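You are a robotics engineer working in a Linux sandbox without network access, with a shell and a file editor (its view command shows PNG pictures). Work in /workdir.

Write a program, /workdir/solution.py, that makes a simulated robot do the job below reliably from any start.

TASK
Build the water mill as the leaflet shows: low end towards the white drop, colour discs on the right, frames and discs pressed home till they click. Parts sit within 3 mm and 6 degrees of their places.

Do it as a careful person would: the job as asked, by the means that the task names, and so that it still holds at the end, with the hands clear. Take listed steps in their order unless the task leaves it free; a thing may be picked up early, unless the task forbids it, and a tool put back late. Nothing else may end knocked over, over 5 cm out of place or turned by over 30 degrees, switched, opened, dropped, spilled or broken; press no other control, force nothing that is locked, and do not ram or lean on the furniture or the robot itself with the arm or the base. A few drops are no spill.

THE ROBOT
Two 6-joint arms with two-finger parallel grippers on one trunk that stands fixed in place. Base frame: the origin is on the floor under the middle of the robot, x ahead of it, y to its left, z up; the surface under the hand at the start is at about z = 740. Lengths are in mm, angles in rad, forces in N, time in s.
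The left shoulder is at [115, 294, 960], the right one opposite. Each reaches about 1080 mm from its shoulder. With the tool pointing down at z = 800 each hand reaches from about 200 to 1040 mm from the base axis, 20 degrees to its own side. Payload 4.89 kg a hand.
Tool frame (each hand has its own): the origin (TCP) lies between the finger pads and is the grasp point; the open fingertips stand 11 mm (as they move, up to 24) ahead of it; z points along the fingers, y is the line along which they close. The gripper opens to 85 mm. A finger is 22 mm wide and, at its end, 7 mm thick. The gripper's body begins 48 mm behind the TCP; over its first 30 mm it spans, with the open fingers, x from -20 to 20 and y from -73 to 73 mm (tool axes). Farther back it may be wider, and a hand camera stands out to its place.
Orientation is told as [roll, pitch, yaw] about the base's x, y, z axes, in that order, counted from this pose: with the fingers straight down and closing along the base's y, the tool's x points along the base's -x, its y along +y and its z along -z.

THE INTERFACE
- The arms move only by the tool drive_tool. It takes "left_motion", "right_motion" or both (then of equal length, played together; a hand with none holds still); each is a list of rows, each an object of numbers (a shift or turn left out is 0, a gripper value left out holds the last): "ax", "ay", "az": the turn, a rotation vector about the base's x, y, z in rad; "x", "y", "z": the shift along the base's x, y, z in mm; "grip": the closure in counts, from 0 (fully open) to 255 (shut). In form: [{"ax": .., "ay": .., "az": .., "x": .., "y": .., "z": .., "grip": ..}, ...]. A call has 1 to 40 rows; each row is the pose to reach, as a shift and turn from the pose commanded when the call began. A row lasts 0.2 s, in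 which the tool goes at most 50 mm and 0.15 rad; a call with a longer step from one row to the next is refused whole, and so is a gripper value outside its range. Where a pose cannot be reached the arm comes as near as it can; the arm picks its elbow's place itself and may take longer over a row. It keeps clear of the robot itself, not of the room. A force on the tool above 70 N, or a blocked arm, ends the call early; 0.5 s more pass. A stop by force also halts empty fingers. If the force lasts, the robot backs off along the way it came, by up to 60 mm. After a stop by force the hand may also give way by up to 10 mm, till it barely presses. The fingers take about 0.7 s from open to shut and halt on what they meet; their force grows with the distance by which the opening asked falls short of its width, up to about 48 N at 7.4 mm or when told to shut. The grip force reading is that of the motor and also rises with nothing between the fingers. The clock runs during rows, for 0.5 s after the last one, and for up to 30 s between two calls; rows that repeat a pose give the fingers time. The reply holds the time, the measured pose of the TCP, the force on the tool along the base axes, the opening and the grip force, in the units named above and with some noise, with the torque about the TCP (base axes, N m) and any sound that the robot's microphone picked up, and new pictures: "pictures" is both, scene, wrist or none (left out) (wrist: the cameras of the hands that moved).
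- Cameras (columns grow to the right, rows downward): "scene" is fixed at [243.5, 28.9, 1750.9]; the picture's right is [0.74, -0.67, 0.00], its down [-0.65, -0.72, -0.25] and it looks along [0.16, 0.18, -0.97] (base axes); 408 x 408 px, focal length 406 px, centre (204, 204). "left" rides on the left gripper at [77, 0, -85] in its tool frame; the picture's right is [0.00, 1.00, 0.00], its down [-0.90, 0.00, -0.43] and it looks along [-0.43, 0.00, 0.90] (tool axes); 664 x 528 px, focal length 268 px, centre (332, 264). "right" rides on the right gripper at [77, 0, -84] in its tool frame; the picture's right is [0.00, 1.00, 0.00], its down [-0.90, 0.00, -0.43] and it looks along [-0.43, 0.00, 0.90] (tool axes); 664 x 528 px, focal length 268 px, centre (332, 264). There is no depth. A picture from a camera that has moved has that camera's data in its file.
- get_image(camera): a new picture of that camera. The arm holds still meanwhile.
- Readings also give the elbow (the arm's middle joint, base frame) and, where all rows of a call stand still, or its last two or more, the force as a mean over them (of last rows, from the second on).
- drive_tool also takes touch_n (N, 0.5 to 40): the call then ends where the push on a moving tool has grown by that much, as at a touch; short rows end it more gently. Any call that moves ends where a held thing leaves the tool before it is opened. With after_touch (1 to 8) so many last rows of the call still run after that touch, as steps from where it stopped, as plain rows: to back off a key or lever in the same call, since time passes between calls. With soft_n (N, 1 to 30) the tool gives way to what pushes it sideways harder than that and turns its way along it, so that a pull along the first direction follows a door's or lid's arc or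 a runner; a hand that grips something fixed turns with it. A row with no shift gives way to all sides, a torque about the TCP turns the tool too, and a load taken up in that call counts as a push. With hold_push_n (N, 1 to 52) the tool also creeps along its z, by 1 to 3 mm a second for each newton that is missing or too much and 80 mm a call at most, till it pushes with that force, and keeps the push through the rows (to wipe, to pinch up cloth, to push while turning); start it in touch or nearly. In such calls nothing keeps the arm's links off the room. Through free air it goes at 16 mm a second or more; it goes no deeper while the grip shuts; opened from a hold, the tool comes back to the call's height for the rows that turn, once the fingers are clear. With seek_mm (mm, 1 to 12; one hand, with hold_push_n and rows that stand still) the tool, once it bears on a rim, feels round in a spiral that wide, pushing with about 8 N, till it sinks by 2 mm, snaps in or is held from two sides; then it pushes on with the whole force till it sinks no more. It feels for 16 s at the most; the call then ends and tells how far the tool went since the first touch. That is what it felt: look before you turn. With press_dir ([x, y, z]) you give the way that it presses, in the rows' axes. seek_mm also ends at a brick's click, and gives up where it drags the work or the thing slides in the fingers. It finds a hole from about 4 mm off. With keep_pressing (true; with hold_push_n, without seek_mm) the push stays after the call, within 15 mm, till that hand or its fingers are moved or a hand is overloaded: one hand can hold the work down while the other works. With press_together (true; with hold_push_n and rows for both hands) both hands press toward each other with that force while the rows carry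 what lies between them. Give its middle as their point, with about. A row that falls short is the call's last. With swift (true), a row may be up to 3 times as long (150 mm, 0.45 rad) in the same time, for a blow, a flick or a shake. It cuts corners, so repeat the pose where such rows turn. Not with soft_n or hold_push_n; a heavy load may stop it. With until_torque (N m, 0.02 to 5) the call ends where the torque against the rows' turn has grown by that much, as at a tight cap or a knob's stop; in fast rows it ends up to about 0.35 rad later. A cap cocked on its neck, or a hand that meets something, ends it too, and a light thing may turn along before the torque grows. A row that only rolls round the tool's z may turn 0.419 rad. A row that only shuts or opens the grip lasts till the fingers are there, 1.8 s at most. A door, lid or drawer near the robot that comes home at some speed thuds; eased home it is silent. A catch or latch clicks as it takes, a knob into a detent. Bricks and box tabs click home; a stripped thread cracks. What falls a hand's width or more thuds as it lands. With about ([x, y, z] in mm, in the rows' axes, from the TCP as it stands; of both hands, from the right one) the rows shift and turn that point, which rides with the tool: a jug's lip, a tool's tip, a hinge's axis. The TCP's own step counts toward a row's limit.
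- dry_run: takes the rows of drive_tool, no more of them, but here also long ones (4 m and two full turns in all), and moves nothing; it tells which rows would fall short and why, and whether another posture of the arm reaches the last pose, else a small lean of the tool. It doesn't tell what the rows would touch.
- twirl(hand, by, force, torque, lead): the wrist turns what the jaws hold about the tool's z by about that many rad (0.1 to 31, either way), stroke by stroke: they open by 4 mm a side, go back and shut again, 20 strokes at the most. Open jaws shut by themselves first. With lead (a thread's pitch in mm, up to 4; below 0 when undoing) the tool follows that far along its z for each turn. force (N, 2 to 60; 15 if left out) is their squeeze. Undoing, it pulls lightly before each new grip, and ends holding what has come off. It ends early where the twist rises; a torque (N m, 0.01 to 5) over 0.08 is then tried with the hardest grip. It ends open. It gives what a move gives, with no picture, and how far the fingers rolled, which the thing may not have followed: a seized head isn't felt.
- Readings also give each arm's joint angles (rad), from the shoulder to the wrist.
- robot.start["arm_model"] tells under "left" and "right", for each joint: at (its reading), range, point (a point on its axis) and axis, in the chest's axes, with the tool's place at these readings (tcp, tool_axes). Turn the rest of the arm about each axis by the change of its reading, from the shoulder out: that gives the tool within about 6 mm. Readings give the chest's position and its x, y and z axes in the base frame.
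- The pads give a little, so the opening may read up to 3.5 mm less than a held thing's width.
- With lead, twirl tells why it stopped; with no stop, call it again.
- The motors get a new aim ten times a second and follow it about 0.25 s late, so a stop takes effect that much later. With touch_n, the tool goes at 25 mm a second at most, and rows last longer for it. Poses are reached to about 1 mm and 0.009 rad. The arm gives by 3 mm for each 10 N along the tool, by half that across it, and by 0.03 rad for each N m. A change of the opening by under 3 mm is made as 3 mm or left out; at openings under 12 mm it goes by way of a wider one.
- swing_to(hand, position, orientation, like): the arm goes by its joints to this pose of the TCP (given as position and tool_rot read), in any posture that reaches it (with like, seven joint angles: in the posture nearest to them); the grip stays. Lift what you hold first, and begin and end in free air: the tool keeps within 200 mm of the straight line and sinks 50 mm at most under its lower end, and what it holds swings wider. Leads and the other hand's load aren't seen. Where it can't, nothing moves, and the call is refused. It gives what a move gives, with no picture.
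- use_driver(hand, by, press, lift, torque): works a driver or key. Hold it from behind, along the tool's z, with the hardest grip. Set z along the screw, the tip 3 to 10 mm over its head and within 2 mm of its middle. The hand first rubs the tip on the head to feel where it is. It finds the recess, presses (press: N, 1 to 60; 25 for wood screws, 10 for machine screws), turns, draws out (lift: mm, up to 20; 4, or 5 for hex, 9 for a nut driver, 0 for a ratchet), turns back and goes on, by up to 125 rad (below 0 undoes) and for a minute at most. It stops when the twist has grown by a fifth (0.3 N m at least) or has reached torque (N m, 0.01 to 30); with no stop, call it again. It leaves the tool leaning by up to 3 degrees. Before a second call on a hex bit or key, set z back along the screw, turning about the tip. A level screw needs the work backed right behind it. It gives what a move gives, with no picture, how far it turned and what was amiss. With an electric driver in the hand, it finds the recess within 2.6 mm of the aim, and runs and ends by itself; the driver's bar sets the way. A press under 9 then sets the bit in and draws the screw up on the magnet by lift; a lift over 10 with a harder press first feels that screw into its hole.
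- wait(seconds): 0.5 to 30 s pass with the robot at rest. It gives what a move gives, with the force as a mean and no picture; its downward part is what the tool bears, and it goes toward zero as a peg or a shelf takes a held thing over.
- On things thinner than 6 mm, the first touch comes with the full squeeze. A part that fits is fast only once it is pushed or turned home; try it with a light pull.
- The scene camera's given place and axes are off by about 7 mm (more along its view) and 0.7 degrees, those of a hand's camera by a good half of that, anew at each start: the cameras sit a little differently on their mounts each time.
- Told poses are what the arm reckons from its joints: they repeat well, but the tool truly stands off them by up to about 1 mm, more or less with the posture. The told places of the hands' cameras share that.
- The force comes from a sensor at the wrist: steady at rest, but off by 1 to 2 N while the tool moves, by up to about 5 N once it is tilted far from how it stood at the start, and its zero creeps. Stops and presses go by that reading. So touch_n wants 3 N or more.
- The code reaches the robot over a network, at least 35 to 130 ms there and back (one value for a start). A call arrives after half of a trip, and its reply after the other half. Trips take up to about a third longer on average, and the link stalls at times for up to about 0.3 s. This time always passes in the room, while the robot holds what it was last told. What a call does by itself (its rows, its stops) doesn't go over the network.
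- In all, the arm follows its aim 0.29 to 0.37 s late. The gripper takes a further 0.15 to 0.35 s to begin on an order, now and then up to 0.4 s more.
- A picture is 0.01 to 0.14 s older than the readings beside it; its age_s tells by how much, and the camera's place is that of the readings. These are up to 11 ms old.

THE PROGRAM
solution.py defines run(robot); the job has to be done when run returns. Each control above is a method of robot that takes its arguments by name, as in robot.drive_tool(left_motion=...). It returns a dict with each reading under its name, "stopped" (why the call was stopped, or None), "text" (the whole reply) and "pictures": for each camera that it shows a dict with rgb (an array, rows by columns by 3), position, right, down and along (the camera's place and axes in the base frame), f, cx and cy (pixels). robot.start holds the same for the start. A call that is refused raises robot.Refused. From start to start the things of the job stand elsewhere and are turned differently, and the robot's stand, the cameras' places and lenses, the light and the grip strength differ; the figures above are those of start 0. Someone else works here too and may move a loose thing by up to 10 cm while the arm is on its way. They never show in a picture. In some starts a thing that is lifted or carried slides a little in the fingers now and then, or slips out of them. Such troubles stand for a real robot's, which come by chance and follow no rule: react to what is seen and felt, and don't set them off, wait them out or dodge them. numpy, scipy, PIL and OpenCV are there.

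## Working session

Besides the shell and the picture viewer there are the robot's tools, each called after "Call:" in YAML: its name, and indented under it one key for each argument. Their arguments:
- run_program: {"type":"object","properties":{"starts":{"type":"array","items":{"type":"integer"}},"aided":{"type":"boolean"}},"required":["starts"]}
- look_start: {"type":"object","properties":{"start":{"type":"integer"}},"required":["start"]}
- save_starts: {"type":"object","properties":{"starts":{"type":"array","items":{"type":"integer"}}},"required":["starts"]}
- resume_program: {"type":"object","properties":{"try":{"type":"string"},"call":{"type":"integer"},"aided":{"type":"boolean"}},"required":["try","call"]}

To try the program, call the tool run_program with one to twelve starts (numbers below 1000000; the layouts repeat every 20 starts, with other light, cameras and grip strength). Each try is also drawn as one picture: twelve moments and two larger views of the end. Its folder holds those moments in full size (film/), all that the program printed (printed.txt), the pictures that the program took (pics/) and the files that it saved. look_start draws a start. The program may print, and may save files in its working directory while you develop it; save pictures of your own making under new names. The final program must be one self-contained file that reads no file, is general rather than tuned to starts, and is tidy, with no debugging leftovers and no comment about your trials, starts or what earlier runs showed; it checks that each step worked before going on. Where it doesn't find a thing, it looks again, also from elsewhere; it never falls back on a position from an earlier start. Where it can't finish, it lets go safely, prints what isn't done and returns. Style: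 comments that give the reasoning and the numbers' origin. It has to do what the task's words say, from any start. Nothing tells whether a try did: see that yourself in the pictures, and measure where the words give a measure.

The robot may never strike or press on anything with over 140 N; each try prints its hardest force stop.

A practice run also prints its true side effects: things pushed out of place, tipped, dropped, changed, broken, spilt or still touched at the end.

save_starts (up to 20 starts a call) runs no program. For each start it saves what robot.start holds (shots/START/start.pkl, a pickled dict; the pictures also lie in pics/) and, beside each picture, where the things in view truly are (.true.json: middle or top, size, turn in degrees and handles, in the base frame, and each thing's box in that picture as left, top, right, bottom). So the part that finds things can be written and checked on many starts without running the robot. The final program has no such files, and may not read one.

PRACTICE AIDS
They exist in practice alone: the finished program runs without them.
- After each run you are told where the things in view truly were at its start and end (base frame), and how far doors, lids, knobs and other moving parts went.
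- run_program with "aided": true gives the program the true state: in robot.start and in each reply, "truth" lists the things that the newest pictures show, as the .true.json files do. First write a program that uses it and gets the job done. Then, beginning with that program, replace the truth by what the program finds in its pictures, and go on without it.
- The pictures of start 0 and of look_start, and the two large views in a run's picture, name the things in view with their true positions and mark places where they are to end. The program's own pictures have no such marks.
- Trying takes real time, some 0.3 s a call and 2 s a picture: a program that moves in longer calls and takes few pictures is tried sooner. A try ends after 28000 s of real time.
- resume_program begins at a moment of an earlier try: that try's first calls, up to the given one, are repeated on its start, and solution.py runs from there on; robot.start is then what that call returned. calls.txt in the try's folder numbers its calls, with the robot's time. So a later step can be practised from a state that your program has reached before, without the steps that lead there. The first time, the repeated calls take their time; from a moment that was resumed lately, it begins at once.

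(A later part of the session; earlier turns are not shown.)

```bash
cd /workdir && cat src/50_bench.py && cat src/55_grips.py
```

```text
# ----------------------------------------------------------------- the bench

# The height of each part's origin where it is laid out (in the rack, on the
# chocks, in the socket or on the tray), and the headings that look different.
LAID_OUT = {FRAME: (TABLE + 9, range(0, 360, 6)), FRAME_PAIR: (TABLE + 9, range(0, 360, 6)),
            WHEEL: (TABLE + 47, range(0, 360, 12)), DISC: (TRAY_FLOOR, [0]),
            BRIDGE: (TRAY_FLOOR, range(0, 360, 12)), HOPPER: (TABLE + 8, range(0, 180, 12)),
            STRAINER: (TRAY_FLOOR, range(0, 180, 12))}
STANDS = {FRAME_PAIR: RACK, WHEEL: CHOCKS, HOPPER: SOCKET}
PARTS = (FRAME, FRAME, WHEEL, WHEEL, BRIDGE, HOPPER, DISC, DISC, STRAINER)
# Sights of (heading, elevation, distance) at the table to the left (1) and right (-1) of the basin.
SIGHTS = {-1: [(-35, 60, 430), (-15, 55, 430), (0, 50, 430), (-35, 60, 500)],
          1: [(90, 55, 420), (75, 55, 420), (60, 55, 420), (75, 55, 500)]}


def block(x0=-3000, x1=3000, y0=-3000, y1=3000, z0=0, z1=3000):
    return faces(box(x0, x1, y0, y1, z0, z1))


def righted(shape, T):
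    """The same pose; for a round part, the one of its like poses whose z (a disc's x) is highest."""
    if shape.axis is None:
        return T
    return max((T @ spun("xyz"[shape.axis], angle) for angle in range(360)),
               key=lambda T: T[2, 0 if shape is DISC else 2])


class Bench(Rig):
    """Finds the things on the table and keeps track of them."""

    def __init__(self, robot):
        super().__init__(robot)
        self.basin, self.mill, self.trays, self.walls = None, [], {}, []
        # The left wall is not nearer than the arm reaches out at the start.
        balls = self.left.balls(self.left.T)
        self.wall = (balls[:, 1] + balls[:, 3]).max() if balls is not None else 0.0

    def loose(self, *shapes):
        return [t for t in self.things if t.shape in shapes and t not in (*self.mill, self.left.load)]

    def missing(self):
        """The shapes of the parts whose places are not known."""
        shapes = list(PARTS)
        for thing in self.things:
            if thing.shape in shapes:
                shapes.remove(thing.shape)
        return shapes

    def furnish(self):
        """Sets the room's blocks from the places of the basin and the trays.

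        The table stands along a wall on the left, with a kitchen counter and
        its oven on the right and the leaflet leaning on the wall behind. Each
        block is drawn at the nearest that these come to the trays. Until a tray
        is found, a high block covers where it and its parts may be.
        """
        x, y = self.basin.place[:2]
        self.room = [block(z1=TABLE)]
        if 1 in self.trays:
            left = self.trays[1].place
        else:
            left = (x - 60, y + 250)
            self.room.append(block(x0=x - 230, y0=y + 150, z1=TABLE + 190))
        if -1 in self.trays:
            right = self.trays[-1].place
        else:
            right = (x - 75, y - 250)
            self.room.append(block(x0=x - 230, y1=y - 120, z1=TABLE + 90))
        self.walls = [block(y0=max(self.wall + 5, left[1] + 145)), block(x0=x + 370),
                      block(x0=right[0] - 200, y1=right[1] - 160, z1=912),
                      block(x0=right[0] - 50, y1=right[1] - 245, z1=1200)]
        for foot, y0, y1 in ((x + 145, -140, 140), (left[0] + 180, 140, 320), (right[0] + 180, -330, -140)):
            slope = [(foot, TABLE), (foot + 190, 1005), (foot + 190, 3000), (3000, 3000), (3000, TABLE)]
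            self.walls.append(faces(prism(slope, 1, y + y0, y + y1)))
        self.room += self.walls

    def on_table(self, points, beyond=0.0):
        """Which points are at most some way inside the walls, the counter and the leaflet."""
        return np.all([(points @ planes[:, :3].T + planes[:, 3]).max(-1) > -beyond for planes in self.walls], axis=0)

    def park(self, hand):
        """Takes a hand out of the other's way, to beside the trunk."""
        for x, y, z in ((290, 380, 1120), (330, 300, 1150), (350, 220, 1200), (400, 150, 1250)):
            T = shift(x, -y * hand.side, z) @ DOWN
            if gap(hand.T, T)[0] < 10 or self.travel(hand, T):
                return
        raise Trouble(f"the {hand.name} hand has no way back")

    # ---- the first look round

    def spot_basin(self):
        """Roughly where the basin is: the largest patch of its blue on the table."""
        poses = poses_around(shift(600, 200, TABLE), 420, range(0, 180, 15), 20)
        pictures = self.robot.start["pictures"]
        self.room = [block(z1=TABLE), block(x0=250, z1=TABLE + 190), block(y0=self.wall + 5)]
        for hand in (None, self.right, self.left):
            if hand:    # it may have hidden the basin
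                self.park(hand)
                pictures = {name: self.robot.get_image(camera=name)["pictures"][name] for name in pictures}
            for name in ("scene", "right", "left"):
                view = View(pictures[name], colour_cast([pictures[name]]))
                for T in best_poses(view, BASIN, poses, 1, 30, least=0.35):
                    return Thing(BASIN, T)
        raise Trouble("the basin is not to be seen")

    def find_mill(self, view):
        """Seeks the basin far round its last place, its -x end at the white drop; tells if it is found."""
        poses = poses_around(levelled(self.basin.T), 150, range(0, 180, 5), 10)
        hiders = [t for t in (self.left.load,) if t]
        found = search(view, BASIN, poses, hiders, count=5, apart=20, sigma=(15, 15, 5, 0.01, 0.01, 0.2))
        if not found or found[0][0] < (0.5 if len(self.mill) == 1 else 0.3):
            return False
        ways = [levelled(found[0][1].T) @ spun("z", half_turn) for half_turn in (0, 180)]
        if self.trays:      # it is only pushed about, not turned round
            T = min(ways, key=lambda T: gap(T, self.basin.T)[1])
        else:
            drop = np.insert(circle(4, 8, (DROP_X, 0)), 2, BASIN_FLOOR, axis=1)
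            white = [view.share("white", apply(T, drop)) for T in ways]
            if max(white) < min(white) + 0.4:
                return False
            T = ways[int(np.argmax(white))]
        T[2, 3] = TABLE
        change = T @ inv(self.basin.T)
        for thing in self.mill:
            thing.T = change @ thing.T
        return True

    def survey(self):
        """Finds the basin, the trays and the parts, and the left camera's true mount."""
        self.basin, self.trays = self.basin or self.spot_basin(), {}
        self.things, self.mill = [self.basin], [self.basin]
        self.furnish()
        self.park(self.right)
        hand = self.left
        for towards in (0, 45, 90):
            view = self.look_at(hand, self.basin.place, [(towards, 68, 340), (towards, 55, 340)])
            if view and self.find_mill(view):
                break
        else:
            raise Trouble("the basin's white drop is not to be seen")
        self.furnish()
        # The trays flank the basin. Seen from four sides, it also shows how the camera sits.
        over_wheels = self.look_aside(-1)
        close = self.look_at(hand, self.basin.middle, [(45, 50, 250), (30, 55, 270), (60, 60, 270)])
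        over_frames = self.look_aside(1)
        views = [v for v in (view, over_wheels, close, over_frames) if v]
        body = Body([self.basin], self.basin.T, (15, 15, 0.4, 0.002, 0.002, 0.1))
        mount = fit(views, [body], reaches=(14, 10, 8, 6, 6, 4, 3, 2, 2), calibrate=True)
        if body.support < 0.7 or not (over_wheels and over_frames):
            raise Trouble("the basin does not show clearly")
        hand.mount = mount
        for view in views:
            view.mount, view.T = mount, view.told @ mount
        self.take_stock(over_frames, 1, (FRAME_PAIR, BRIDGE, DISC, DISC))
        self.take_stock(over_wheels, -1, (HOPPER, WHEEL, WHEEL, STRAINER))

    def look_aside(self, side):
        return self.look_at(self.left, self.basin.place + [0, 170 * side, 20], SIGHTS[side])

    def take_stock(self, view, side, shapes):
        """Finds the left (1) or right (-1) tray and the parts laid out on it."""
        guess = shift(*self.basin.place[:2], TABLE) @ shift(y=265 * side)
        found = search(view, TRAY, poses_around(guess, 120, range(-12, 13, 3), 8), self.things, count=3)
        if not found:
            raise Trouble("a tray is not to be seen")
        tray = self.trays[side] = found[0][1]
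        self.things.append(tray)
        self.furnish()
        parts = []
        for shape in shapes:
            thing = self.find(view, shape, tray.place, 280)
            if thing:
                new = [Thing(FRAME, thing.T @ shift(y=y)) for y in RACK_Y] if shape is FRAME_PAIR else [thing]
                parts += new
                self.things += new + ([Thing(STANDS[shape], thing.T)] if shape in STANDS else [])
        if parts:   # now that it is known what hides what, all fit better
            fit([view], [resting([t], LAID_OUT[t.shape][0]) for t in parts], self.things, (6, 4, 3, 2))

    def find(self, view, shape, near, radius, instead_of=None, to_beat=0.0):
        """A thing of a shape, standing as it was laid out, that is not yet known."""
        height, headings = LAID_OUT[shape]
        known = [t for t in self.things if t is not instead_of]
        poses = poses_around(shift(near[0], near[1], height), radius, headings, 8 if radius > 60 else 5)
        free = self.on_table(poses[:, :3, 3], 20)
        for twin in (t for t in known if t.shape is shape):
            free &= norm(poses[:, :3, 3] - twin.place, axis=1) > 35
        found = search(view, shape, poses[free], known, count=5) if free.any() else []
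        if found and shape is WHEEL:    # only the white axle tells its two ends apart
            ways = np.array([found[0][1].T @ spun("z", half_turn) for half_turn in (0, 180)])
            found = search(view, shape, ways, known, count=2)
        return found[0][1] if found and found[0][0] > max(0.55, to_beat) else None

    # ---- looking again

    def confirm(self, views, thing):
        """Fits a loose thing where it was last seen, and gives its support; 1 if it is hidden."""
        before = thing.T
        if thing.level:
            body = resting([thing], LAID_OUT[thing.shape][0])
        else:   # its turn, and its distance from a single camera, are better known from several close views
            slack = (3, 3, 3 if len(views) > 1 else 0.05, 0.003, 0.003, 0.003)
            body = Body([thing], pose(thing.middle, views[0].T[:3, :3]), slack)
        fit(views, [body], self.things, (8, 6, 4, 3, 2, 2))
        if body.count <= 30 or body.support < 0.5:
            thing.T = before
        return body.support if body.count > 30 else 1.0

    def refind(self, view, thing):
        """Makes sure of a loose thing's pose just before it is grasped."""
        support = self.confirm([view], thing)
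        # A fair fit may still be a wrong one, as when it is off by one row of the strainer's holes.
        found = thing.level and support < 0.85 and self.find(view, thing.shape, thing.place, 30, thing, support)
        if found:
            thing.T = found.T
        elif support < 0.5 and thing is not self.right.load:
            self.forget(thing)
            raise Trouble(f"the {thing.shape.name} is not where it was")

    def fit_mill(self, views, bodies=()):
        """Fits the mill, along with some bodies; tells whether it is still about where it was."""
        parts = [t for t in self.mill if all(t not in body.things for body in bodies)]
        before, mill = [t.T for t in parts], resting(parts, TABLE)
        fit(views, [*bodies, mill], self.things, (8, 6, 4, 3, 2, 2))
        # Where little of it shows, the two edges of its rim can be mixed up, which makes 2.5 mm.
        if mill.count < 150 or mill.support < 0.4:
            for thing, T in zip(parts, before):
                thing.T = T
        return mill.count < 50 or mill.support > 0.3

    def measure(self, hand, with_mill=True):
        """Fits the held part and the mill in one picture; either may have been shifted.

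        Only the left camera's mount is known well, so it also looks at the right hand's load.
        """
        load, others = hand.load, [t for t in self.things if t is not hand.load]
        views = [self.look(hand)] if hand is self.left else self.look_round(load.middle, 240, 2)
        if not views:
            raise Trouble("the hand finds no way to look from")
        for second_try in (False, True):
            before, held, moved = load.T, Body([load], hand.T, IN_HAND), False
            if with_mill:
                moved = not self.fit_mill(views, [held])
            else:
                fit(views, [held], others, (8, 6, 4, 3, 2, 2))
            slid = held.count > 30 and held.support < (0.4 if second_try else 0.6)
            if slid or held.count <= 30:
                load.T = before
            if not (slid or moved) or second_try:
                break
            if slid:
                slides = itertools.product(range(-21, 22, 3), range(-21, 22, 3), np.radians(range(-45, 46, 5)))
                poses = np.array([hand.T @ step(np.array([x, 0, z, 0, a, 0])) @ hand.hold for x, z, a in slides])
                for support, found in search(views[0], load.shape, poses, others, 6, 6, IN_HAND, hand.T)[:1]:
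                    load.T = found.T if support > held.support else load.T
            if moved:
                self.find_mill(views[0])
        hand.carry(load)
        if slid or moved:
            raise Trouble(f"the {load.shape.name if slid else 'mill'} is not where it was")

    def misplaced(self, views, thing, slack):
        """Whether the views show a part of the mill more than `slack` mm or 5 degrees off its place."""
        goal = inv(self.basin.T) @ thing.T
        part = floating(thing, (4, 4, 4, 0.04, 0.04, 0.04))
        there = self.fit_mill(views, [part])
        seen, thing.T = Thing(thing.shape, thing.T), self.basin.T @ goal
        if not there:
            raise Trouble("the mill is not where it was")
        off = norm(seen.middle - thing.middle) > slack or gap(seen.T, thing.T)[1] > np.radians(5)
        return part.count > 30 and (off or part.support < 0.35)

    def look_round(self, point, distance, count=3):
        """Views of a point from several sides, as far apart as the arm can get."""
        views, headings = [], []
        for towards in (10, 90, -60, 130, 50, -25, 170, -100):
            if len(views) < count and all(abs(towards - other) > 30 for other in headings):
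                sights = [(towards, elevation, distance + more) for more in (0, 70) for elevation in (55, 68, 42)]
                view = self.look_at(self.left, point, sights)
                if view:
                    views.append(view)
                    headings.append(towards)
        return views

    def review(self):
        """Looks over the whole table, and hunts for each part that is not where it was."""
        ahead = self.look_at(self.left, self.basin.middle, [(0, 65, 470), (20, 55, 470), (45, 55, 470)])
        aside = {side: self.look_aside(side) for side in (-1, 1)}
        views = [view for view in (ahead, *aside.values()) if view]
        if not views:
            raise Trouble("the hand finds no way to look from")
        if not self.fit_mill(views) and not any(self.find_mill(view) and self.fit_mill(views) for view in views):
            raise Trouble("the mill is not to be seen")
        for side, view in aside.items():
            if view:
                self.refind_tray(view, self.trays[side])
        self.furnish()
        # The frames go first, since a fallen one may cover other parts.
        for shape in dict.fromkeys(PARTS):
            doubted = [t for t in self.mill if t.shape is shape and not t.fast and self.misplaced(views, t, 5)]
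            doubted += [t for t in self.loose(shape) if self.confirm(views, t) < 0.6]
            for thing in doubted:
                self.forget(thing)
            while shape in self.missing() and self.hunt(views, shape, doubted):
                pass

    def refind_tray(self, view, tray):
        """Finds a tray again, in case it has been pushed; its stands are fixed to it."""
        others = [t for t in self.things if t is not tray]
        for support, found in search(view, TRAY, poses_around(tray.T, 100, range(-12, 13, 3), 8), others, count=3)[:1]:
            if support > 0.4 and gap(found.T, tray.T)[0] > 4:
                change = found.T @ inv(tray.T)
                for thing in [t for t in self.things if t.shape in (TRAY, *STANDS.values())
                              and norm(t.place - tray.place) < 170]:
                    thing.T = change @ thing.T

    def forget(self, thing):
        self.things, self.mill = ([t for t in known if t is not thing] for known in (self.things, self.mill))

    def hunt(self, views, shape, former):
        """Takes a close look at the largest stray patches of a part's colour; tells if one is the part."""
        spots, mill = [], Obstacles([planes for thing in self.mill for planes in thing.blocks()])
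        for view in views:
            for area, middle, _ in itertools.islice(blobs(view.stray(shape, self.things, self.basin.place)), 20):
                eye, ray = view.T[:3, 3], view.rays(middle)
                for height in range(0, 280, 30):    # it lies on the table or on the mill
                    point = eye + ray * (TABLE + shape.radius / 2 + height - eye[2]) / min(ray[2], -0.1)
                    size = area / (view.scale_at(point) * shape.radius) ** 2
                    borne = not height or mill.distance(np.array([[*point, 0.7 * shape.radius]])) < 0
                    if borne and 0.1 < size < 6 and norm(point - self.basin.place) < 520 and self.on_table(point, 40):
                        spots.append((view, min(size, 1.0), point))

        def agreement(point):
            return sum(max((size / (1 + (norm(point - other) / 35) ** 2) for seen_in, size, other in spots
                            if seen_in is view), default=0) for view in views)

        tried = []
        for point in sorted((point for _, _, point in spots), key=agreement, reverse=True):
            if len(tried) < 3 and all(norm(point - other) > 70 for other in tried):
                tried.append(point)
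                if self.examine(shape, point, former):
                    return True
        return False

    def examine(self, shape, point, former):
        """Looks from close by for parts of a shape near a point; tells if it found one.

        `former` are such parts at their last known poses.
        """
        # However the part lies there, it is within this block.
        (x, y, z), r = point, shape.radius
        self.room.append(block(x - r, x + r, y - r, y + r, z1=z + r + 10))
        try:
            views = self.look_round(point, 210 + r)
        finally:
            self.room.pop()
        found = []
        while shape in self.missing() and (thing := self.recognise(views, shape, point, former)):
            self.things.append(thing)
            found.append(thing)
        if len(found) > 1:      # one may lean on the other
            fit(views, [floating(thing, LYING) for thing in found], self.things)
        return bool(found)

    def recognise(self, views, shape, near, former):
        """A part that some close views show near a point, in whatever pose; or None."""
        patches = [patch for view in views for patch in [Patch(view, shape, self.things, near)] if patch.own.any()]
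        if len(patches) < 2:
            return None
        guesses = tumble(patches, shape, near)
        if shape.axis is not None:  # its patch is the same with the ends swapped
            middle = shift(*shape.patch_points.mean(0) * np.eye(3)[shape.axis])
            guesses += [T @ middle @ spun("x", 180) @ inv(middle) for T in guesses[:3]]
        guesses += [thing.T for thing in (self.find(patches[0].view, shape, near, 60), *former) if thing]
        twins, rated = [t for t in self.things if t.shape is shape], []
        for T in guesses:
            thing = Thing(shape, T, level=False)
            body = floating(thing, LYING)
            fit(views, [body], self.things, (14, 10, 8, 6, 6, 4, 3, 2, 2))
            for view in views:
                view.T = view.told @ view.mount
            likeness = np.mean([patch.likeness(thing) for patch in patches])
            if body.support > 0.45 and likeness > 0.35 and apply(thing.T, shape.skin)[:, 2].min() > TABLE - 4 \
                    and all(norm(thing.middle - twin.middle) > 11 for twin in twins):
                rated.append((body.support + likeness, thing))
        if not rated:
            return None
        thing = max(rated, key=lambda pair: pair[0])[1]
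        thing.T = righted(shape, thing.T)
        return thing


# --------------------------------------------------------- grips and places

class Grip:
    """The tool's pose T in a part's axes, the width held, and the openings to come and go with."""

    def __init__(self, tip, axes, width, opening, parting):
        self.T = shift(*tip) @ axes @ shift(z=-tip_ahead(width))
        self.width, self.opening, self.parting = width, opening, parting

    def balls(self):
        return gripper_balls(self.T, self.opening)


HORNS = ((-1.7, FRAME_TOP, 26.4), (50.2, FRAME_TOP, 51.3), (-67.2, NOTCHES[0][2], 17.3))   # x, top, width


def frame_grips(leans=(55, 50, 45, 40, 35, 30, 25, 62, 70, 80, 90, 12, 0), horns=HORNS[:2]):
    """By a horn beside the upper notch, one finger in the notch.

    The wall behind the rack leaves the wrist no room for a grip by the faces. The
    front horn is above the frame's centre of mass. Only a finger's last 10 mm are
    thin enough for the notch, and only close to the horn, so the hand is set
    0.85 mm off the horn's middle, 8 mm beyond its top corner. The more the tool
    leans, the further the pads reach down the horn: 12 mm at 55 degrees, the most
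    at which it still passes over the other frame. The rest are for fallen frames.
    """
    grips = []
    for (x, top, width), lean, side in itertools.product(horns, leans, (1, -1)):
        axes = leaning(lean, 90 * side)
        # The pads stay off the notch's floor and short of the far face, the holders off the near one.
        lower = np.interp(lean, (55, 66, 105, 135), (3, 6, 6.9, 2.1))
        depth = np.interp(lean, (90, 135), (7.8, -1.2))
        tip = apply(shift(x, -6 * side, top - 2) @ axes, (lower, 0, depth))
        # Between 25 and 45 degrees, a camera on top would see the frame edge on.
        for spin in (180, 0) if lean > 45 else (0, 180):
            grips.append(Grip(tip, axes @ spun("z", spin), width, width + 3.1, width + 3.1))
    return grips


def wheel_grips():
    """By the side plates, the fingertips 4 mm short of the hub."""
    return [Grip(apply(axes, (0, 0, -12)), axes, 2 * WHEEL_HALF, 62, 54)
            for spin in (0, 180) for lean in (0, 15, -15, 30, -30, 42, -42)
            for axes in [leaning(lean, 0, spin)]]


def disc_grips(leans=(55, 61, 49, 42, 35, 28), side=np.eye(4)):
    """By the rim, the fingers' lowest corners 1 mm above the tray.

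    The more the tool leans here, the more upright it is once the disc is turned
    on edge. The camera is on the upper side, where it looks at the face.
    """
    grips = []
    for lean, towards in itertools.product(leans, sorted(range(-90, 270, 15), key=lambda a: abs(a - 90))):
        axes = side @ spun("z", towards) @ shift(2, 0, 1) @ leaning(lean, 0, 180)
        grips.append(Grip(apply(axes, (11, 0, 0)), pose(axes=axes[:3, :3]), 2 * DISC_RADIUS, 64, 60))
    return grips


def block_grips(x, y, floor, towards, width, spare=16):
    """Across an upright block or wall, the fingers' lowest corners just above `floor`."""
    return [Grip((x, y, floor + 11 * abs(np.sin(np.radians(lean)))), leaning(lean, towards, spin),
                 width, width + spare, width + 12)
            for lean in (0, 12, -12, 24, -24, 36, -36, 48, -48, 60, -60) for spin in (0, 180)]


def pinches(point, closing, width):
    """From all round a closing direction (a turn of y), the fingertips 6 mm beyond a point."""
    return [Grip(apply(shift(*point) @ axes, (0, 0, 6)), axes, width, width + 16, width + 14)
            for angle in range(0, 360, 15) for spin in (0, 180)
            for axes in [closing @ spun("y", angle) @ spun("z", spin)]]


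@functools.cache
def spare_grips(shape):
    """Grips that cannot put a part into the mill, but can lift it or hold it for the other hand."""
    x, y, z, both = spun("z", 90), np.eye(4), spun("x", 90), (1, -1)
    spots = {FRAME: [((a, 0, b), y, 12) for a, b in ((57, 70), (0, 18), (57, 18), (-57, 18), (57, 120))],
             WHEEL: [((0, -62, 0), x, 10)] + [((0, s * 35, 0), x, 16) for s in both],       # axle, hubs
             DISC: [(apply(T, (16, 0, 8)), T @ z, DISC_THICK) for a in range(0, 360, 45) for T in [spun("z", a)]],
             BRIDGE: [((a, s * SLOT_Y, 9), y, 20) for s in both for a in (-25, 35)]         # rails
             + [((-20, s * b, 38.5), x, 54) for s in both for b in (0, 50)]                 # deck
             + [((-15, s * 54, 20.75), z, 41.5) for s in both],                             # sides
             HOPPER: [((0, 0, 8), x, 20), ((0, 0, 8), y, 20)] + [((0, s * 38, 62), x, 56) for s in both],
             STRAINER: [((0, 0, 27), y, 14), ((0, 0, 27), x, 26)] + [((0, b, 2), x, 49) for b in (-36, 0, 36)]}
    grips = [grip for spot in spots[shape] for grip in pinches(*spot)]
    if shape is FRAME:
        grips += frame_grips((105, 120, 135)) + frame_grips((90, 70, 105, 120, 135), HORNS[2:])
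        # Last of all by the pin, which the fingers can get at from all round.
        grips += [Grip(apply(shift(PIN_X, 0, FRAME_TOP + 12.5) @ axes, (0, 0, 6)), axes, 7.6, 22, 20)
                  for lean in (90, 70) for towards in range(0, 360, 15) for spin in (0, 180)
                  for axes in [leaning(lean, towards, spin)]]
    elif shape is DISC:
        grips += disc_grips((0, 15)) + disc_grips((45, 55, 30, 0), shift(z=DISC_THICK) @ spun("x", 180))
    itself = Obstacles(shape.blocks)
    return [grip for grip in grips if itself.distance(grip.balls) > -2.5]


def rests(shape):
    """The ways in which a part may be set down on a flat place, the upright one first."""
    if shape is DISC:
        return [np.eye(4)] + [spun("x", 90) @ spun("z", angle) for angle in range(0, 360, 15)]
    if shape is HOPPER:     # it lies on a face of its funnel
        return [spun("x", 53.5), spun("x", -53.5), spun("y", 71.6), spun("y", -71.6)]
    if shape in (BRIDGE, STRAINER):
        return [np.eye(4)] + [spun(axis, angle) for axis in "xy" for angle in (90, -90)]
    return [np.eye(4)]


class Place:
    """Where a part goes in the mill's axes, and how.

    `goals` are the poses that are all the same to the mill. The part comes from
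    the direction `way` and may first meet the mill `entry` mm before its goal.
    """

    def __init__(self, name, shape, grips, goals, entry, way=UP):
        self.name, self.shape, self.grips = name, shape, grips
        self.goals, self.entry, self.way = goals, entry, np.array(way, float)
        self.exit = UP * 45 if self.way @ UP else self.way * 25 + UP * 15     # for the open hand
        self.clicks = shape in (FRAME, DISC)
        self.thing, self.presses = None, 0


def leaflet():
    """The places of the parts, in the leaflet's order."""
    def turns(T, axis, degrees):
        return [T @ spun(axis, angle) for angle in range(0, 360, degrees)]

    slots = [shift(SLOT_X, y, SLOT_FLOOR) for y in (SLOT_Y, -SLOT_Y)]
    axles = [shift(SLOT_X + x, 0, SLOT_FLOOR + floor + AXLE_RADIUS) for x, floor, _ in NOTCHES]
    bridge = shift(SLOT_X + PIN_X - HOLE_X, 0, SLOT_FLOOR + FRAME_TOP)
    hopper = bridge @ shift(COLLAR_X, 0, COLLAR_TOP - HOPPER_NECK)
    places = [Place(f"{which} frame", FRAME, frame_grips(), slots, SLOT_TOP - SLOT_FLOOR)
              for which in ("first", "second")]
    places += [Place(f"{which} wheel", WHEEL, wheel_grips(), turns(axle, "y", 15), top - floor + 3)
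               for which, axle, (_, floor, top) in zip(("lower", "upper"), axles, NOTCHES)]
    places += [Place(f"{which} disc", DISC, disc_grips(),
                     turns(axle @ shift(y=LONG_END + DISC_BORE) @ spun("x", 90), "z", 15), DISC_BORE, (0, -1, 0))
               for which, axle in zip(("lower", "upper"), axles)]
    by_collar = block_grips(COLLAR_X, 0, 43, 0, 34) + block_grips(COLLAR_X, 0, 43, 90, 34)
    by_rim = block_grips(0, 0, HOPPER_TOP - 16, 90, 56)
    for x, y, towards in ((0, 49, 0), (0, -49, 0), (27, 0, 90), (-27, 0, 90)):
        by_rim += block_grips(x, y, HOPPER_TOP - 15, towards, 2)
    by_tab = block_grips(0, 0, TAB_TOP - 22, 0, 14, 20) + block_grips(0, 0, TAB_TOP - 18, 90, 26)
    return places + [
        Place("bridge", BRIDGE, by_collar, [bridge], PIN_TOP - FRAME_TOP),
        Place("hopper", HOPPER, by_rim, turns(hopper, "z", 180), HOPPER_NECK),
        Place("strainer", STRAINER, by_tab, turns(hopper @ shift(z=STRAINER_SEAT), "z", 180),
              HOPPER_TOP - STRAINER_SEAT)]
```

```bash
cd /workdir && cat src/10_geometry.py && cat src/20_shapes.py && cat dev/mock.py
```

```text
"""Builds the toy water mill in the order of its leaflet.

Every part is found by fitting a model of its edges to the pictures of a hand
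camera. A held part and the place where it goes are fitted in the same picture,
so that the errors of the camera's mount and of the arm cancel. Lengths are in
mm, angles in rad unless a name or a call says degrees, and poses are 4 x 4
matrices in the base frame.
"""
import functools
import itertools

import cv2
import numpy as np
from numpy.linalg import inv, norm
from scipy.spatial import ConvexHull, cKDTree
from scipy.spatial.transform import Rotation

UP = np.array([0.0, 0.0, 1.0])
TABLE = 740.0           # height of the table, from the robot's description
TRAY_FLOOR = TABLE + 5  # the trays' floors are 5 mm thick


class Trouble(Exception):
    """A step did not work; the message says what was seen or felt."""


# ------------------------------------------------------------------ geometry

def unit(v):
    v = np.asarray(v, float)
    return v / np.maximum(norm(v, axis=-1, keepdims=True), 1e-12)


def pose(place=(0, 0, 0), axes=None):
    T = np.eye(4)
    T[:3, 3] = place
    if axes is not None:
        T[:3, :3] = axes
    return T


def turn(vector):
    return Rotation.from_rotvec(vector).as_matrix()


def turn_of(axes):
    return Rotation.from_matrix(axes).as_rotvec()


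def shift(x=0.0, y=0.0, z=0.0):
    return pose((x, y, z))


def spun(axis, degrees):
    """The pose that turns about the axis "x", "y" or "z"."""
    return pose(axes=Rotation.from_euler(axis, degrees, degrees=True).as_matrix())


def step(x):
    """The pose made of a shift x[:3] and a rotation vector x[3:]."""
    return pose(x[:3], turn(x[3:]))


def apply(T, points):
    return np.asarray(points, float) @ T[:3, :3].T + T[:3, 3]


def gap(A, B):
    """Distance and angle between two poses."""
    return norm(A[:3, 3] - B[:3, 3]), norm(turn_of(A[:3, :3] @ B[:3, :3].T))


def heading(T):
    """Direction of a pose's x axis on the table, in degrees."""
    return np.degrees(np.arctan2(T[1, 0], T[0, 0]))


def levelled(T):
    """The upright pose with the same place and heading."""
    return shift(*T[:3, 3]) @ spun("z", heading(T))


def box(x0, x1, y0, y1, z0, z1):
    return np.array(list(itertools.product((x0, x1), (y0, y1), (z0, z1))), float)


def prism(outline, axis, low, high):
    outline = np.asarray(outline, float)
    return np.vstack([np.insert(outline, axis, end, axis=1) for end in (low, high)])


def circle(radius, sides, centre=(0, 0)):
    """A polygon whose sides stray equally to both sides of the circle."""
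    t = np.arange(sides) * 2 * np.pi / sides
    return np.c_[np.cos(t), np.sin(t)] * radius * (1 + (np.pi / sides) ** 2 / 4) + centre


def rounded(half_x, half_y, radius):
    """A rectangle with round corners."""
    corners = [(1, 1), (-1, 1), (-1, -1), (1, -1)]
    return np.array([(sx * (half_x - radius) + radius * np.cos(t),
                      sy * (half_y - radius) + radius * np.sin(t))
                     for k, (sx, sy) in enumerate(corners)
                     for t in (k + np.linspace(0, 1, 5)) * np.pi / 2])


def spread(points, count):
    """Some of the points, as far from each other as may be."""
    chosen, distances = [], norm(points - points.mean(0), axis=1)
    for _ in range(count):
        chosen.append(points[distances.argmax()])
        distances = np.minimum(distances, norm(points - chosen[-1], axis=1))
    return np.array(chosen)


def faces(corners):
    """Planes (outward normal, offset) of the convex hull of some points."""
    return np.unique(ConvexHull(corners).equations.round(5), axis=0)


# -------------------------------------------------------------------- shapes

class Shape:
    """A solid made of convex pieces, with points sampled along its edges.

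    A piece is (corners, colour, radius of its edges); one without a radius hides
    what is behind it, but its edges are not looked for. `blocks` are a few convex
    hulls that cover the solid, for keeping the arms clear of it. Only a shape
    with a main `colour` can be searched for. A round one has an `axis` (0 to 2).
    """

    def __init__(self, name, pieces, colour=None, blocks=None, spacing=2.5, axis=None):
        self.name, self.colour, self.axis = name, colour, axis
        self.pieces = [corners for corners, _, _ in pieces]
        self.planes = [faces(corners) for corners in self.pieces]
        self.tints = np.array([tint for _, tint, _ in pieces] + ["nothing"])
        self.centres = np.array([corners.mean(0) for corners in self.pieces])
        self.radii = np.array([norm(c - c.mean(0), axis=1).max() for c in self.pieces])
        self.blocks = [faces(corners) for corners in blocks] if blocks else self.planes
        self.corners = np.vstack(self.pieces)
        self.middle = (self.corners.min(0) + self.corners.max(0)) / 2
        self.radius = norm(self.corners - self.middle, axis=1).max()
        if colour:
            self._sample_edges(pieces, spacing)
            self._sample_inside([c for c, tint, radius in pieces if tint == colour and radius is not None])
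            self.skin = spread(np.vstack([self.corners, self.points]), 70)
            # What makes up its patch of colour in a picture: all but a wheel's axle.
            self.patch_tints = (colour, "white") if colour == "pie" else (colour,)
            patch = np.vstack([c for c, tint, _ in pieces if tint in self.patch_tints])
            self.patch_points = np.vstack([spread(patch[ConvexHull(patch).vertices], 32), spread(self.inside, 16)])

    def _sample_edges(self, pieces, spacing):
        rows, colours = [], []
        for k, (corners, colour, radius) in enumerate(pieces):
            if radius is None:
                continue
            hull = ConvexHull(corners)
            for i, j in itertools.product(range(len(hull.simplices)), range(3)):
                other = hull.neighbors[i, j]
                n1, n2 = hull.equations[i, :3], hull.equations[other, :3]
                if other < i or n1 @ n2 > 0.9999:
                    continue
                a, b = corners[np.delete(hull.simplices[i], j)]
                count = max(1, int(norm(b - a) / spacing))
                for t in (np.arange(count) + 0.5) / count:
                    rows.append(np.r_[a + t * (b - a), unit(b - a), n1, n2,
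                                      radius * (n1 @ n2 < 0.85), k])
                    colours.append(colour)
        rows = np.array(rows)
        points, n1, n2, radius = rows[:, :3], rows[:, 6:9], rows[:, 9:12], rows[:, 12:13]
        cosine = (n1 * n2).sum(1, keepdims=True)
        # An edge where two pieces join is no edge of the solid.
        real = np.ones(len(rows), bool)
        for a, b in ((n1, n2), (n2, n1)):
            probe = points + 0.15 * a - 0.1 * unit(b - cosine * a)
            for k, planes in enumerate(self.planes):
                inside = (probe @ planes[:, :3].T + planes[:, 3] < 0).all(1)
                real &= ~inside | (rows[:, 13] == k)
        # A rounded edge is kept as the axis of its rounding.
        self.points = (points - radius * (n1 + n2) / (1 + cosine))[real]
        self.tangents, self.n1, self.n2 = rows[real, 3:6], n1[real], n2[real]
        self.rounding, self.colours = radius[real], np.array(colours)[real]

    def _sample_inside(self, pieces):
        """Points in the solid's main colour, most of them close to its edges."""
        rng = np.random.default_rng(0)
        near_edges = (self.points - 0.7 * unit(self.n1 + self.n2))[self.colours == self.colour]
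        corners = np.vstack(pieces)
        between = corners[rng.integers(len(corners), size=(2000, 2))]
        share = rng.random((2000, 1))
        between = between[:, 0] * share + between[:, 1] * (1 - share)
        solid = np.any([(between @ p[:, :3].T + p[:, 3] < 0).all(1) for p in self.planes], axis=0)
        self.inside = np.vstack([rng.permutation(near_edges)[:70], between[solid][:30]])

    def depth(self, eye, rays, shrink=0.0):
        """For each ray the t at which eye + t * ray first meets the solid, and its colour there."""
        first, piece = np.full(len(rays), np.inf), np.full(len(rays), -1)
        towards = self.centres - eye
        miss = (towards ** 2).sum(1) - (unit(rays) @ towards.T) ** 2
        near = miss < self.radii ** 2
        for k in np.flatnonzero(near.any(0)):
            planes, i = self.planes[k], np.flatnonzero(near[:, k])
            slope = rays[i] @ planes[:, :3].T
            with np.errstate(divide="ignore", invalid="ignore"):
                t = -(planes[:, :3] @ eye + planes[:, 3] + shrink) / slope
            enter = np.where(slope < 0, t, 0).max(1)
            leave = np.where(slope >= 0, t, np.inf).min(1)
            hit = (enter < leave) & (enter < first[i])
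            first[i[hit]], piece[i[hit]] = enter[hit], k
        return first, self.tints[piece]


def ring(outer, inner, low, high, colour, radius):
    """The pieces of a wall between two outlines."""
    return [(prism([outer[i - 1], outer[i], inner[i], inner[i - 1]], 2, low, high), colour, radius)
            for i in range(len(outer))]


def well(centre, outer, inner, low, high, colour):
    """The four walls round a rectangular hole, given by half sizes."""
    (a, b), (c, d) = outer, inner
    walls = [box(-a, a, -b, -d, low, high), box(-a, a, d, b, low, high),
             box(-a, -c, -d, d, low, high), box(c, a, -d, d, low, high)]
    return [(wall + [*centre, 0], colour, 0.3) for wall in walls]


def pan(half_x, half_y, wall, floor, top):
    """Blocks for a floor with a rim; the floor's lies 1.5 mm low, for fingers to work close to it."""
    walls = well((0, 0), (half_x, half_y), (half_x - wall, half_y - wall), 0, top, None)
    return [corners for corners, _, _ in walls] + [box(-half_x, half_x, -half_y, half_y, 0, floor - 1.5)]


# The sizes below were measured on the parts, by fitting these models to close
# pictures from several sides. The mill's axes are the basin's: x runs from the
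# white drop to the high end, so "right", seen from the drop, is -y.
SLOT_X, SLOT_Y = 12.0, 52.0         # middles of the two slots
BASIN_FLOOR, SLOT_FLOOR, SLOT_TOP = 3.0, 8.0, 25.0
DROP_X = -88.0                      # middle of the white drop
FRAME_TOP = 160.0
NOTCHES = [(-52.0, 62.6, 85.0), (18.0, 138.0, FRAME_TOP)]   # x, floor, top; lower one first
RACK_Y = (-28.5, 28.5)
PIN_X, PIN_TOP = 55.0, 174.0
WHEEL_RADIUS, WHEEL_HALF = 38.0, 22.4
AXLE_RADIUS, LONG_END, SHORT_END = 5.0, -78.0, 60.0
DISC_RADIUS, DISC_THICK, DISC_BORE = 24.0, 16.0, 13.0
HOLE_X, COLLAR_X, COLLAR_TOP = 35.0, -25.0, 55.7            # in the bridge
HOPPER_TOP, HOPPER_NECK = 72.0, 17.4
STRAINER_SEAT, TAB_TOP = 56.0, 36.0                         # in the hopper; of the strainer


def basin_shape():
    pieces = [(prism(rounded(113, 98, 23), 2, 0, BASIN_FLOOR), "blue", None)]
    for y in (-SLOT_Y, SLOT_Y):
        pieces += well((SLOT_X, y), (80.8, 11.6), (75.5, 6.4), BASIN_FLOOR, SLOT_TOP, "blue")
    drop = np.vstack([circle(9.2, 16, (-90, 0)), [(-70.3, 0)]])
    pieces.append((prism(drop, 2, BASIN_FLOOR + 0.1, BASIN_FLOOR + 0.4), "white", 0))
    outer, inner = rounded(115, 100, 25), rounded(113, 98, 23)
    pieces += ring(outer, inner, 19, 21, "blue", 0.5) + ring(outer, inner, BASIN_FLOOR, 19, "blue", None)
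    blocks = [box(SLOT_X - 81, SLOT_X + 81, y - 12, y + 12, 0, SLOT_TOP) for y in (-SLOT_Y, SLOT_Y)]
    return Shape("basin", pieces, "blue", blocks + pan(115, 100, 8, BASIN_FLOOR, 21))


def frame_pieces():
    """Origin in the middle of the foot, low end at -x; cut into upright strips."""
    (low_x, low_floor, low), (high_x, high_floor, top) = NOTCHES
    half, bevel = 5.7, 3.6
    a, b, c, d = low_x - half, low_x + half, high_x - half, high_x + half
    strips = [[(-75, low - 4), (-71, low), (a - bevel, low), (a, low - bevel)],
              [(a, low_floor), (b, low_floor)],
              [(b, low - bevel), (b + bevel, low), (-30, low)],
              [(-30, low), (-14, 110)],
              [(-14, top - 2.5), (-11.5, top), (c - bevel, top), (c, top - bevel)],
              [(c, high_floor), (d, high_floor)],
              [(d, top - bevel), (d + bevel, top), (72.5, top), (75, top - 2.5)]]
    pieces = [(prism([(s[0][0], 0), *s, (s[-1][0], 0)], 1, -6, 6), "green", 0.8) for s in strips]
    return pieces + [(prism(circle(3.8, 16, (PIN_X, 0)), 2, top - 1, PIN_TOP), "green", 1.5)]


def wheel_shape():
    """Origin in the middle, the axle along y with its long end at -y."""
    plate, inner = circle(WHEEL_RADIUS, 48), WHEEL_HALF - 3.2
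    hub, axle = prism(circle(8, 24), 1, -45, 45), prism(circle(AXLE_RADIUS, 24), 1, LONG_END, SHORT_END)
    pieces = [(prism(plate, 1, -WHEEL_HALF, -inner), "red", 0.5),
              (prism(plate, 1, inner, WHEEL_HALF), "red", 0.5),
              (prism(circle(WHEEL_RADIUS - 4, 16), 1, 0.5 - inner, inner - 0.5), "red", None),
              (hub, "red", 0.5), (axle, "white", 0.8)]
    blocks = [prism(circle(WHEEL_RADIUS, 12), 1, -WHEEL_HALF, WHEEL_HALF),
              box(-8, 8, LONG_END, SHORT_END, -8, 8)]
    return Shape("wheel", pieces, "red", blocks, spacing=2.0, axis=1)


def disc_shape():
    """Origin in the middle of the back, the coloured face towards +z."""
    pieces = [(prism(circle(DISC_RADIUS, 48), 2, 0, DISC_THICK), "white", 0.8),
              (prism(circle(22, 48), 2, DISC_THICK + 0.2, DISC_THICK + 0.3), "pie", 0)]
    return Shape("disc", pieces, "pie", [prism(circle(DISC_RADIUS, 24), 2, 0, DISC_THICK)], axis=2)


def bridge_shape():
    """Origin between the soles of the rails, the deck towards -x."""
    pieces = [(box(-47, 7, -62, 62, 35.5, 41.5), "yellow", 0.3)]
    for y in (-SLOT_Y, SLOT_Y):
        pieces.append((box(-37, 47, y - 10, y + 10, 0, 18), "yellow", 0.4))
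        pieces.append((prism([(-37, 18), (28, 18), (7, 35.5), (-37, 35.5)], 1, y - 5, y + 5), "yellow", None))
    pieces += well((COLLAR_X, 0), (17, 17), (10.7, 10.7), 41.5, COLLAR_TOP, "yellow")
    return Shape("bridge", pieces, "yellow", spacing=2.0)


def hopper_shape():
    """Origin at the end of the spout, the long side along y. Its inner edges show poorly."""
    rim, skin, inner = (rounded(28 - depth, 50 - depth, 5 - depth) for depth in (0, 0.3, 2))
    funnel = np.vstack([np.insert(rim, 2, 54, axis=1), np.insert(rounded(11.5, 10.6, 1), 2, HOPPER_NECK, axis=1)])
    pieces = ring(rim, skin, 54, HOPPER_TOP, "orange", 1) + ring(skin, inner, 54, HOPPER_TOP, "orange", None)
    spout = box(-10, 10, -10, 10, 0, HOPPER_NECK)
    pieces += [(funnel, "orange", 0), (spout, "orange", None)]
    walls = [corners for corners, _, _ in well((0, 0), (28, 50), (26, 48), 54, HOPPER_TOP, "orange")]
    return Shape("hopper", pieces, "orange", walls + [funnel, spout], spacing=2.0)


def strainer_shape():
    """Origin under the middle of the plate, the long side along y."""
    plate, tab = prism(rounded(24.5, 46.5, 4), 2, 0, 4), box(-13, 13, -7, 7, 4, TAB_TOP)
    holes = [(prism(circle(2, 8, centre), 2, 4.16, 4.2), "hole", 0)
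             for centre in itertools.product((-15, -5, 5, 15), (-38, -27, -16, 16, 27, 38))]
    return Shape("strainer", [(plate, "white", 0.3), (tab, "white", None)] + holes, "white", [plate, tab], spacing=2.0)


def tray_shape():
    outer, inner = rounded(150, 128, 12), rounded(145, 123, 7)
    pieces = ring(outer, inner, 0, 18, "wood", 1.5) + [(prism(inner, 2, 0, 5), "wood", None)]
    return Shape("tray", pieces, "wood", pan(155, 132, 10, 5, 19), spacing=6.0)


BASIN, TRAY, FRAME = basin_shape(), tray_shape(), Shape("frame", frame_pieces(), "green")
WHEEL, DISC, BRIDGE = wheel_shape(), disc_shape(), bridge_shape()
HOPPER, STRAINER = hopper_shape(), strainer_shape()

# The wooden stands on the trays, each in the axes of what it holds.
RACK = Shape("rack", [(box(-84, 84, -49, 49, -4, 16), "wood", None)])
CHOCKS = Shape("chocks", [(box(-24, 24, -30, 30, -42, -33), "wood", None)])
SOCKET = Shape("socket", [(box(-20, 20, -20, 20, -3, 16), "wood", None)])
# In the rack one frame hides the other, so they are sought as one.
FRAME_PAIR = Shape("frames", [(corners + [0, y, 0], *rest) for y in RACK_Y for corners, *rest in frame_pieces()]
                   + [(RACK.corners, "wood", None)], "green")


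class Thing:
    """A shape at a pose T.

    `level` tells that it stands as it was laid out, `fast` that it has clicked home.
    """

    def __init__(self, shape, T, level=True):
        self.shape, self.T, self.level, self.fast = shape, T, level, False

    @property
    def place(self):
        return self.T[:3, 3]

    @property
    def middle(self):
        return apply(self.T, self.shape.middle)

    def blocks(self):
        back = inv(self.T)
        return [planes @ back for planes in self.shape.blocks]


# offline reach check: perfect robot, true things
exec(open('/workdir/dev/lib.py').read())
_fit=fit
def fit(views,*a,**k): return _fit(views,*a,**k) if views else None
class Fake:
    class Refused(Exception): pass
    def __init__(s,st): s.start=st
class Mock(Job):
    def reachable(s,hand,poses): return True
    def drive(s,paths,grip=None,**o):
        for h,p in paths.items():
            if not h.can_follow([h.aim]+list(p)): s.log.append('!follow')
            if h.load: s.high=max(s.high,max(apply(T@h.hold,h.load.shape.skin)[:,2].min() for T in p)-TABLE)
            h.T=h.aim=p[-1]; s.rowcount+=len(p)
            if grip is not None: h.opening=grip if grip or not s.width else s.width
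            if h.load: h.load.T=h.T@h.hold
        s.clicks+=1
        return {'stopped':None}
    def look(s,h): return 1
    def measure(s,h,*a,**k): pass
    def refind(s,v,t): return True
    def misplaced(s,*a): return False
    def fit_mill(s,*a): return True
    def look_round(s,p,d,c=3):
        v=super().look_round(p,d,c); s.log.append(f'v{len(v)}'); return []
    def examine(s,shape,p,f): s.log.append('turned'); s.things.append(s.cur); s.cur.T=righted(shape,s.cur.T); return s.cur
    def usable(s,hand,thing,grips,T=None):
        for g in super().usable(hand,thing,grips,T):
            if T is None: s.width=g[0].width
            yield g
    def take(s,hand,thing,grips,*a):
        s.cur=thing; s.high=0
        g=super().take(hand,thing,grips,*a); s.width=0; s.log.append(('R' if hand is s.right else '')+(f'g{s.place.grips.index(g)}' if g in s.place.grips else f'spare(w{g.width})' if g else 'none')); return g
    def fit_in(s,*a): super().fit_in(*a); s.log.append(f'h{s.high:.0f}')
    def feel(s,h,goal,force,*a):
        s.drive({h:[shift(z=5*(force==4))@goal]}); return a==(1.5,)
    def poke(s,hand,p,w,t):
        s.clicks=0; T=super().poke(hand,p,w,t); s.log.append('-' if T is None else f'{hand.name[0]}{np.degrees(np.arccos(-T[2,2])):.0f}'); return T
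def truth(n):
    out={}
    for f in glob.glob(f'/workdir/shots/{n}/pics/*.true.json'):
        for t in json.load(open(f))['things']: out[(t['name'],tuple(t['centre']))]=t
    return list(out.values())
def setup(n):
    st=pickle.load(open(f'/workdir/shots/{n}/start.pkl','rb')); j=Mock(Fake(st)); j.log=[]; j.width=0; j.rowcount=0; j.high=0
    for t in true_things(truth(n)):
        if t.shape is DISC: t.T=shift(*t.place)
        j.things.append(t)
    fr=sorted(j.loose(FRAME),key=lambda t:t.place[1])
    if sum(t.shape is TRAY for t in j.things)<2: j.things.append(Thing(TRAY,fr[0].T@shift(-47,-35,-9)))
    j.basin=[t for t in j.things if t.shape is BASIN][0]; j.mill=[j.basin]
    for t in j.things:
        if t.shape is TRAY: j.trays[1 if t.place[1]>j.basin.place[1] else -1]=t
    for t in j.loose(WHEEL): t.T=shift(*t.place)@spun('z',heading(j.trays[-1].T))@shift(y=9)
    j.things+=[Thing(STANDS[t.shape],t.T) for t in j.loose(WHEEL,HOPPER)]+[Thing(RACK,fr[0].T@shift(y=28.5))]
    j.furnish(); return j
def do(j,place):
    j.place=place; j.log.append('|')
    while not j.is_done(place): j.build(place)
if __name__=='__main__':
    for n in map(int,sys.argv[1:]) if sys.argv[1:] else range(20):
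        j=setup(n); t0=time.time()
        if j.missing(): j.log.append(f'(missing {len(j.missing())})')
        try:
            j.park(j.right)
            for place in j.places: do(j,place)
            j.log.append('|'); j.look_round(apply(j.basin.T,(0,0,170)),330); j.park(j.left)
        except Trouble as e: j.log.append(f'FAIL {place.name}: {e!r}')
        print(n,' '.join(j.log).replace(' | ','|'),j.rowcount,f'{time.time()-t0:.0f}s',flush=True)
```

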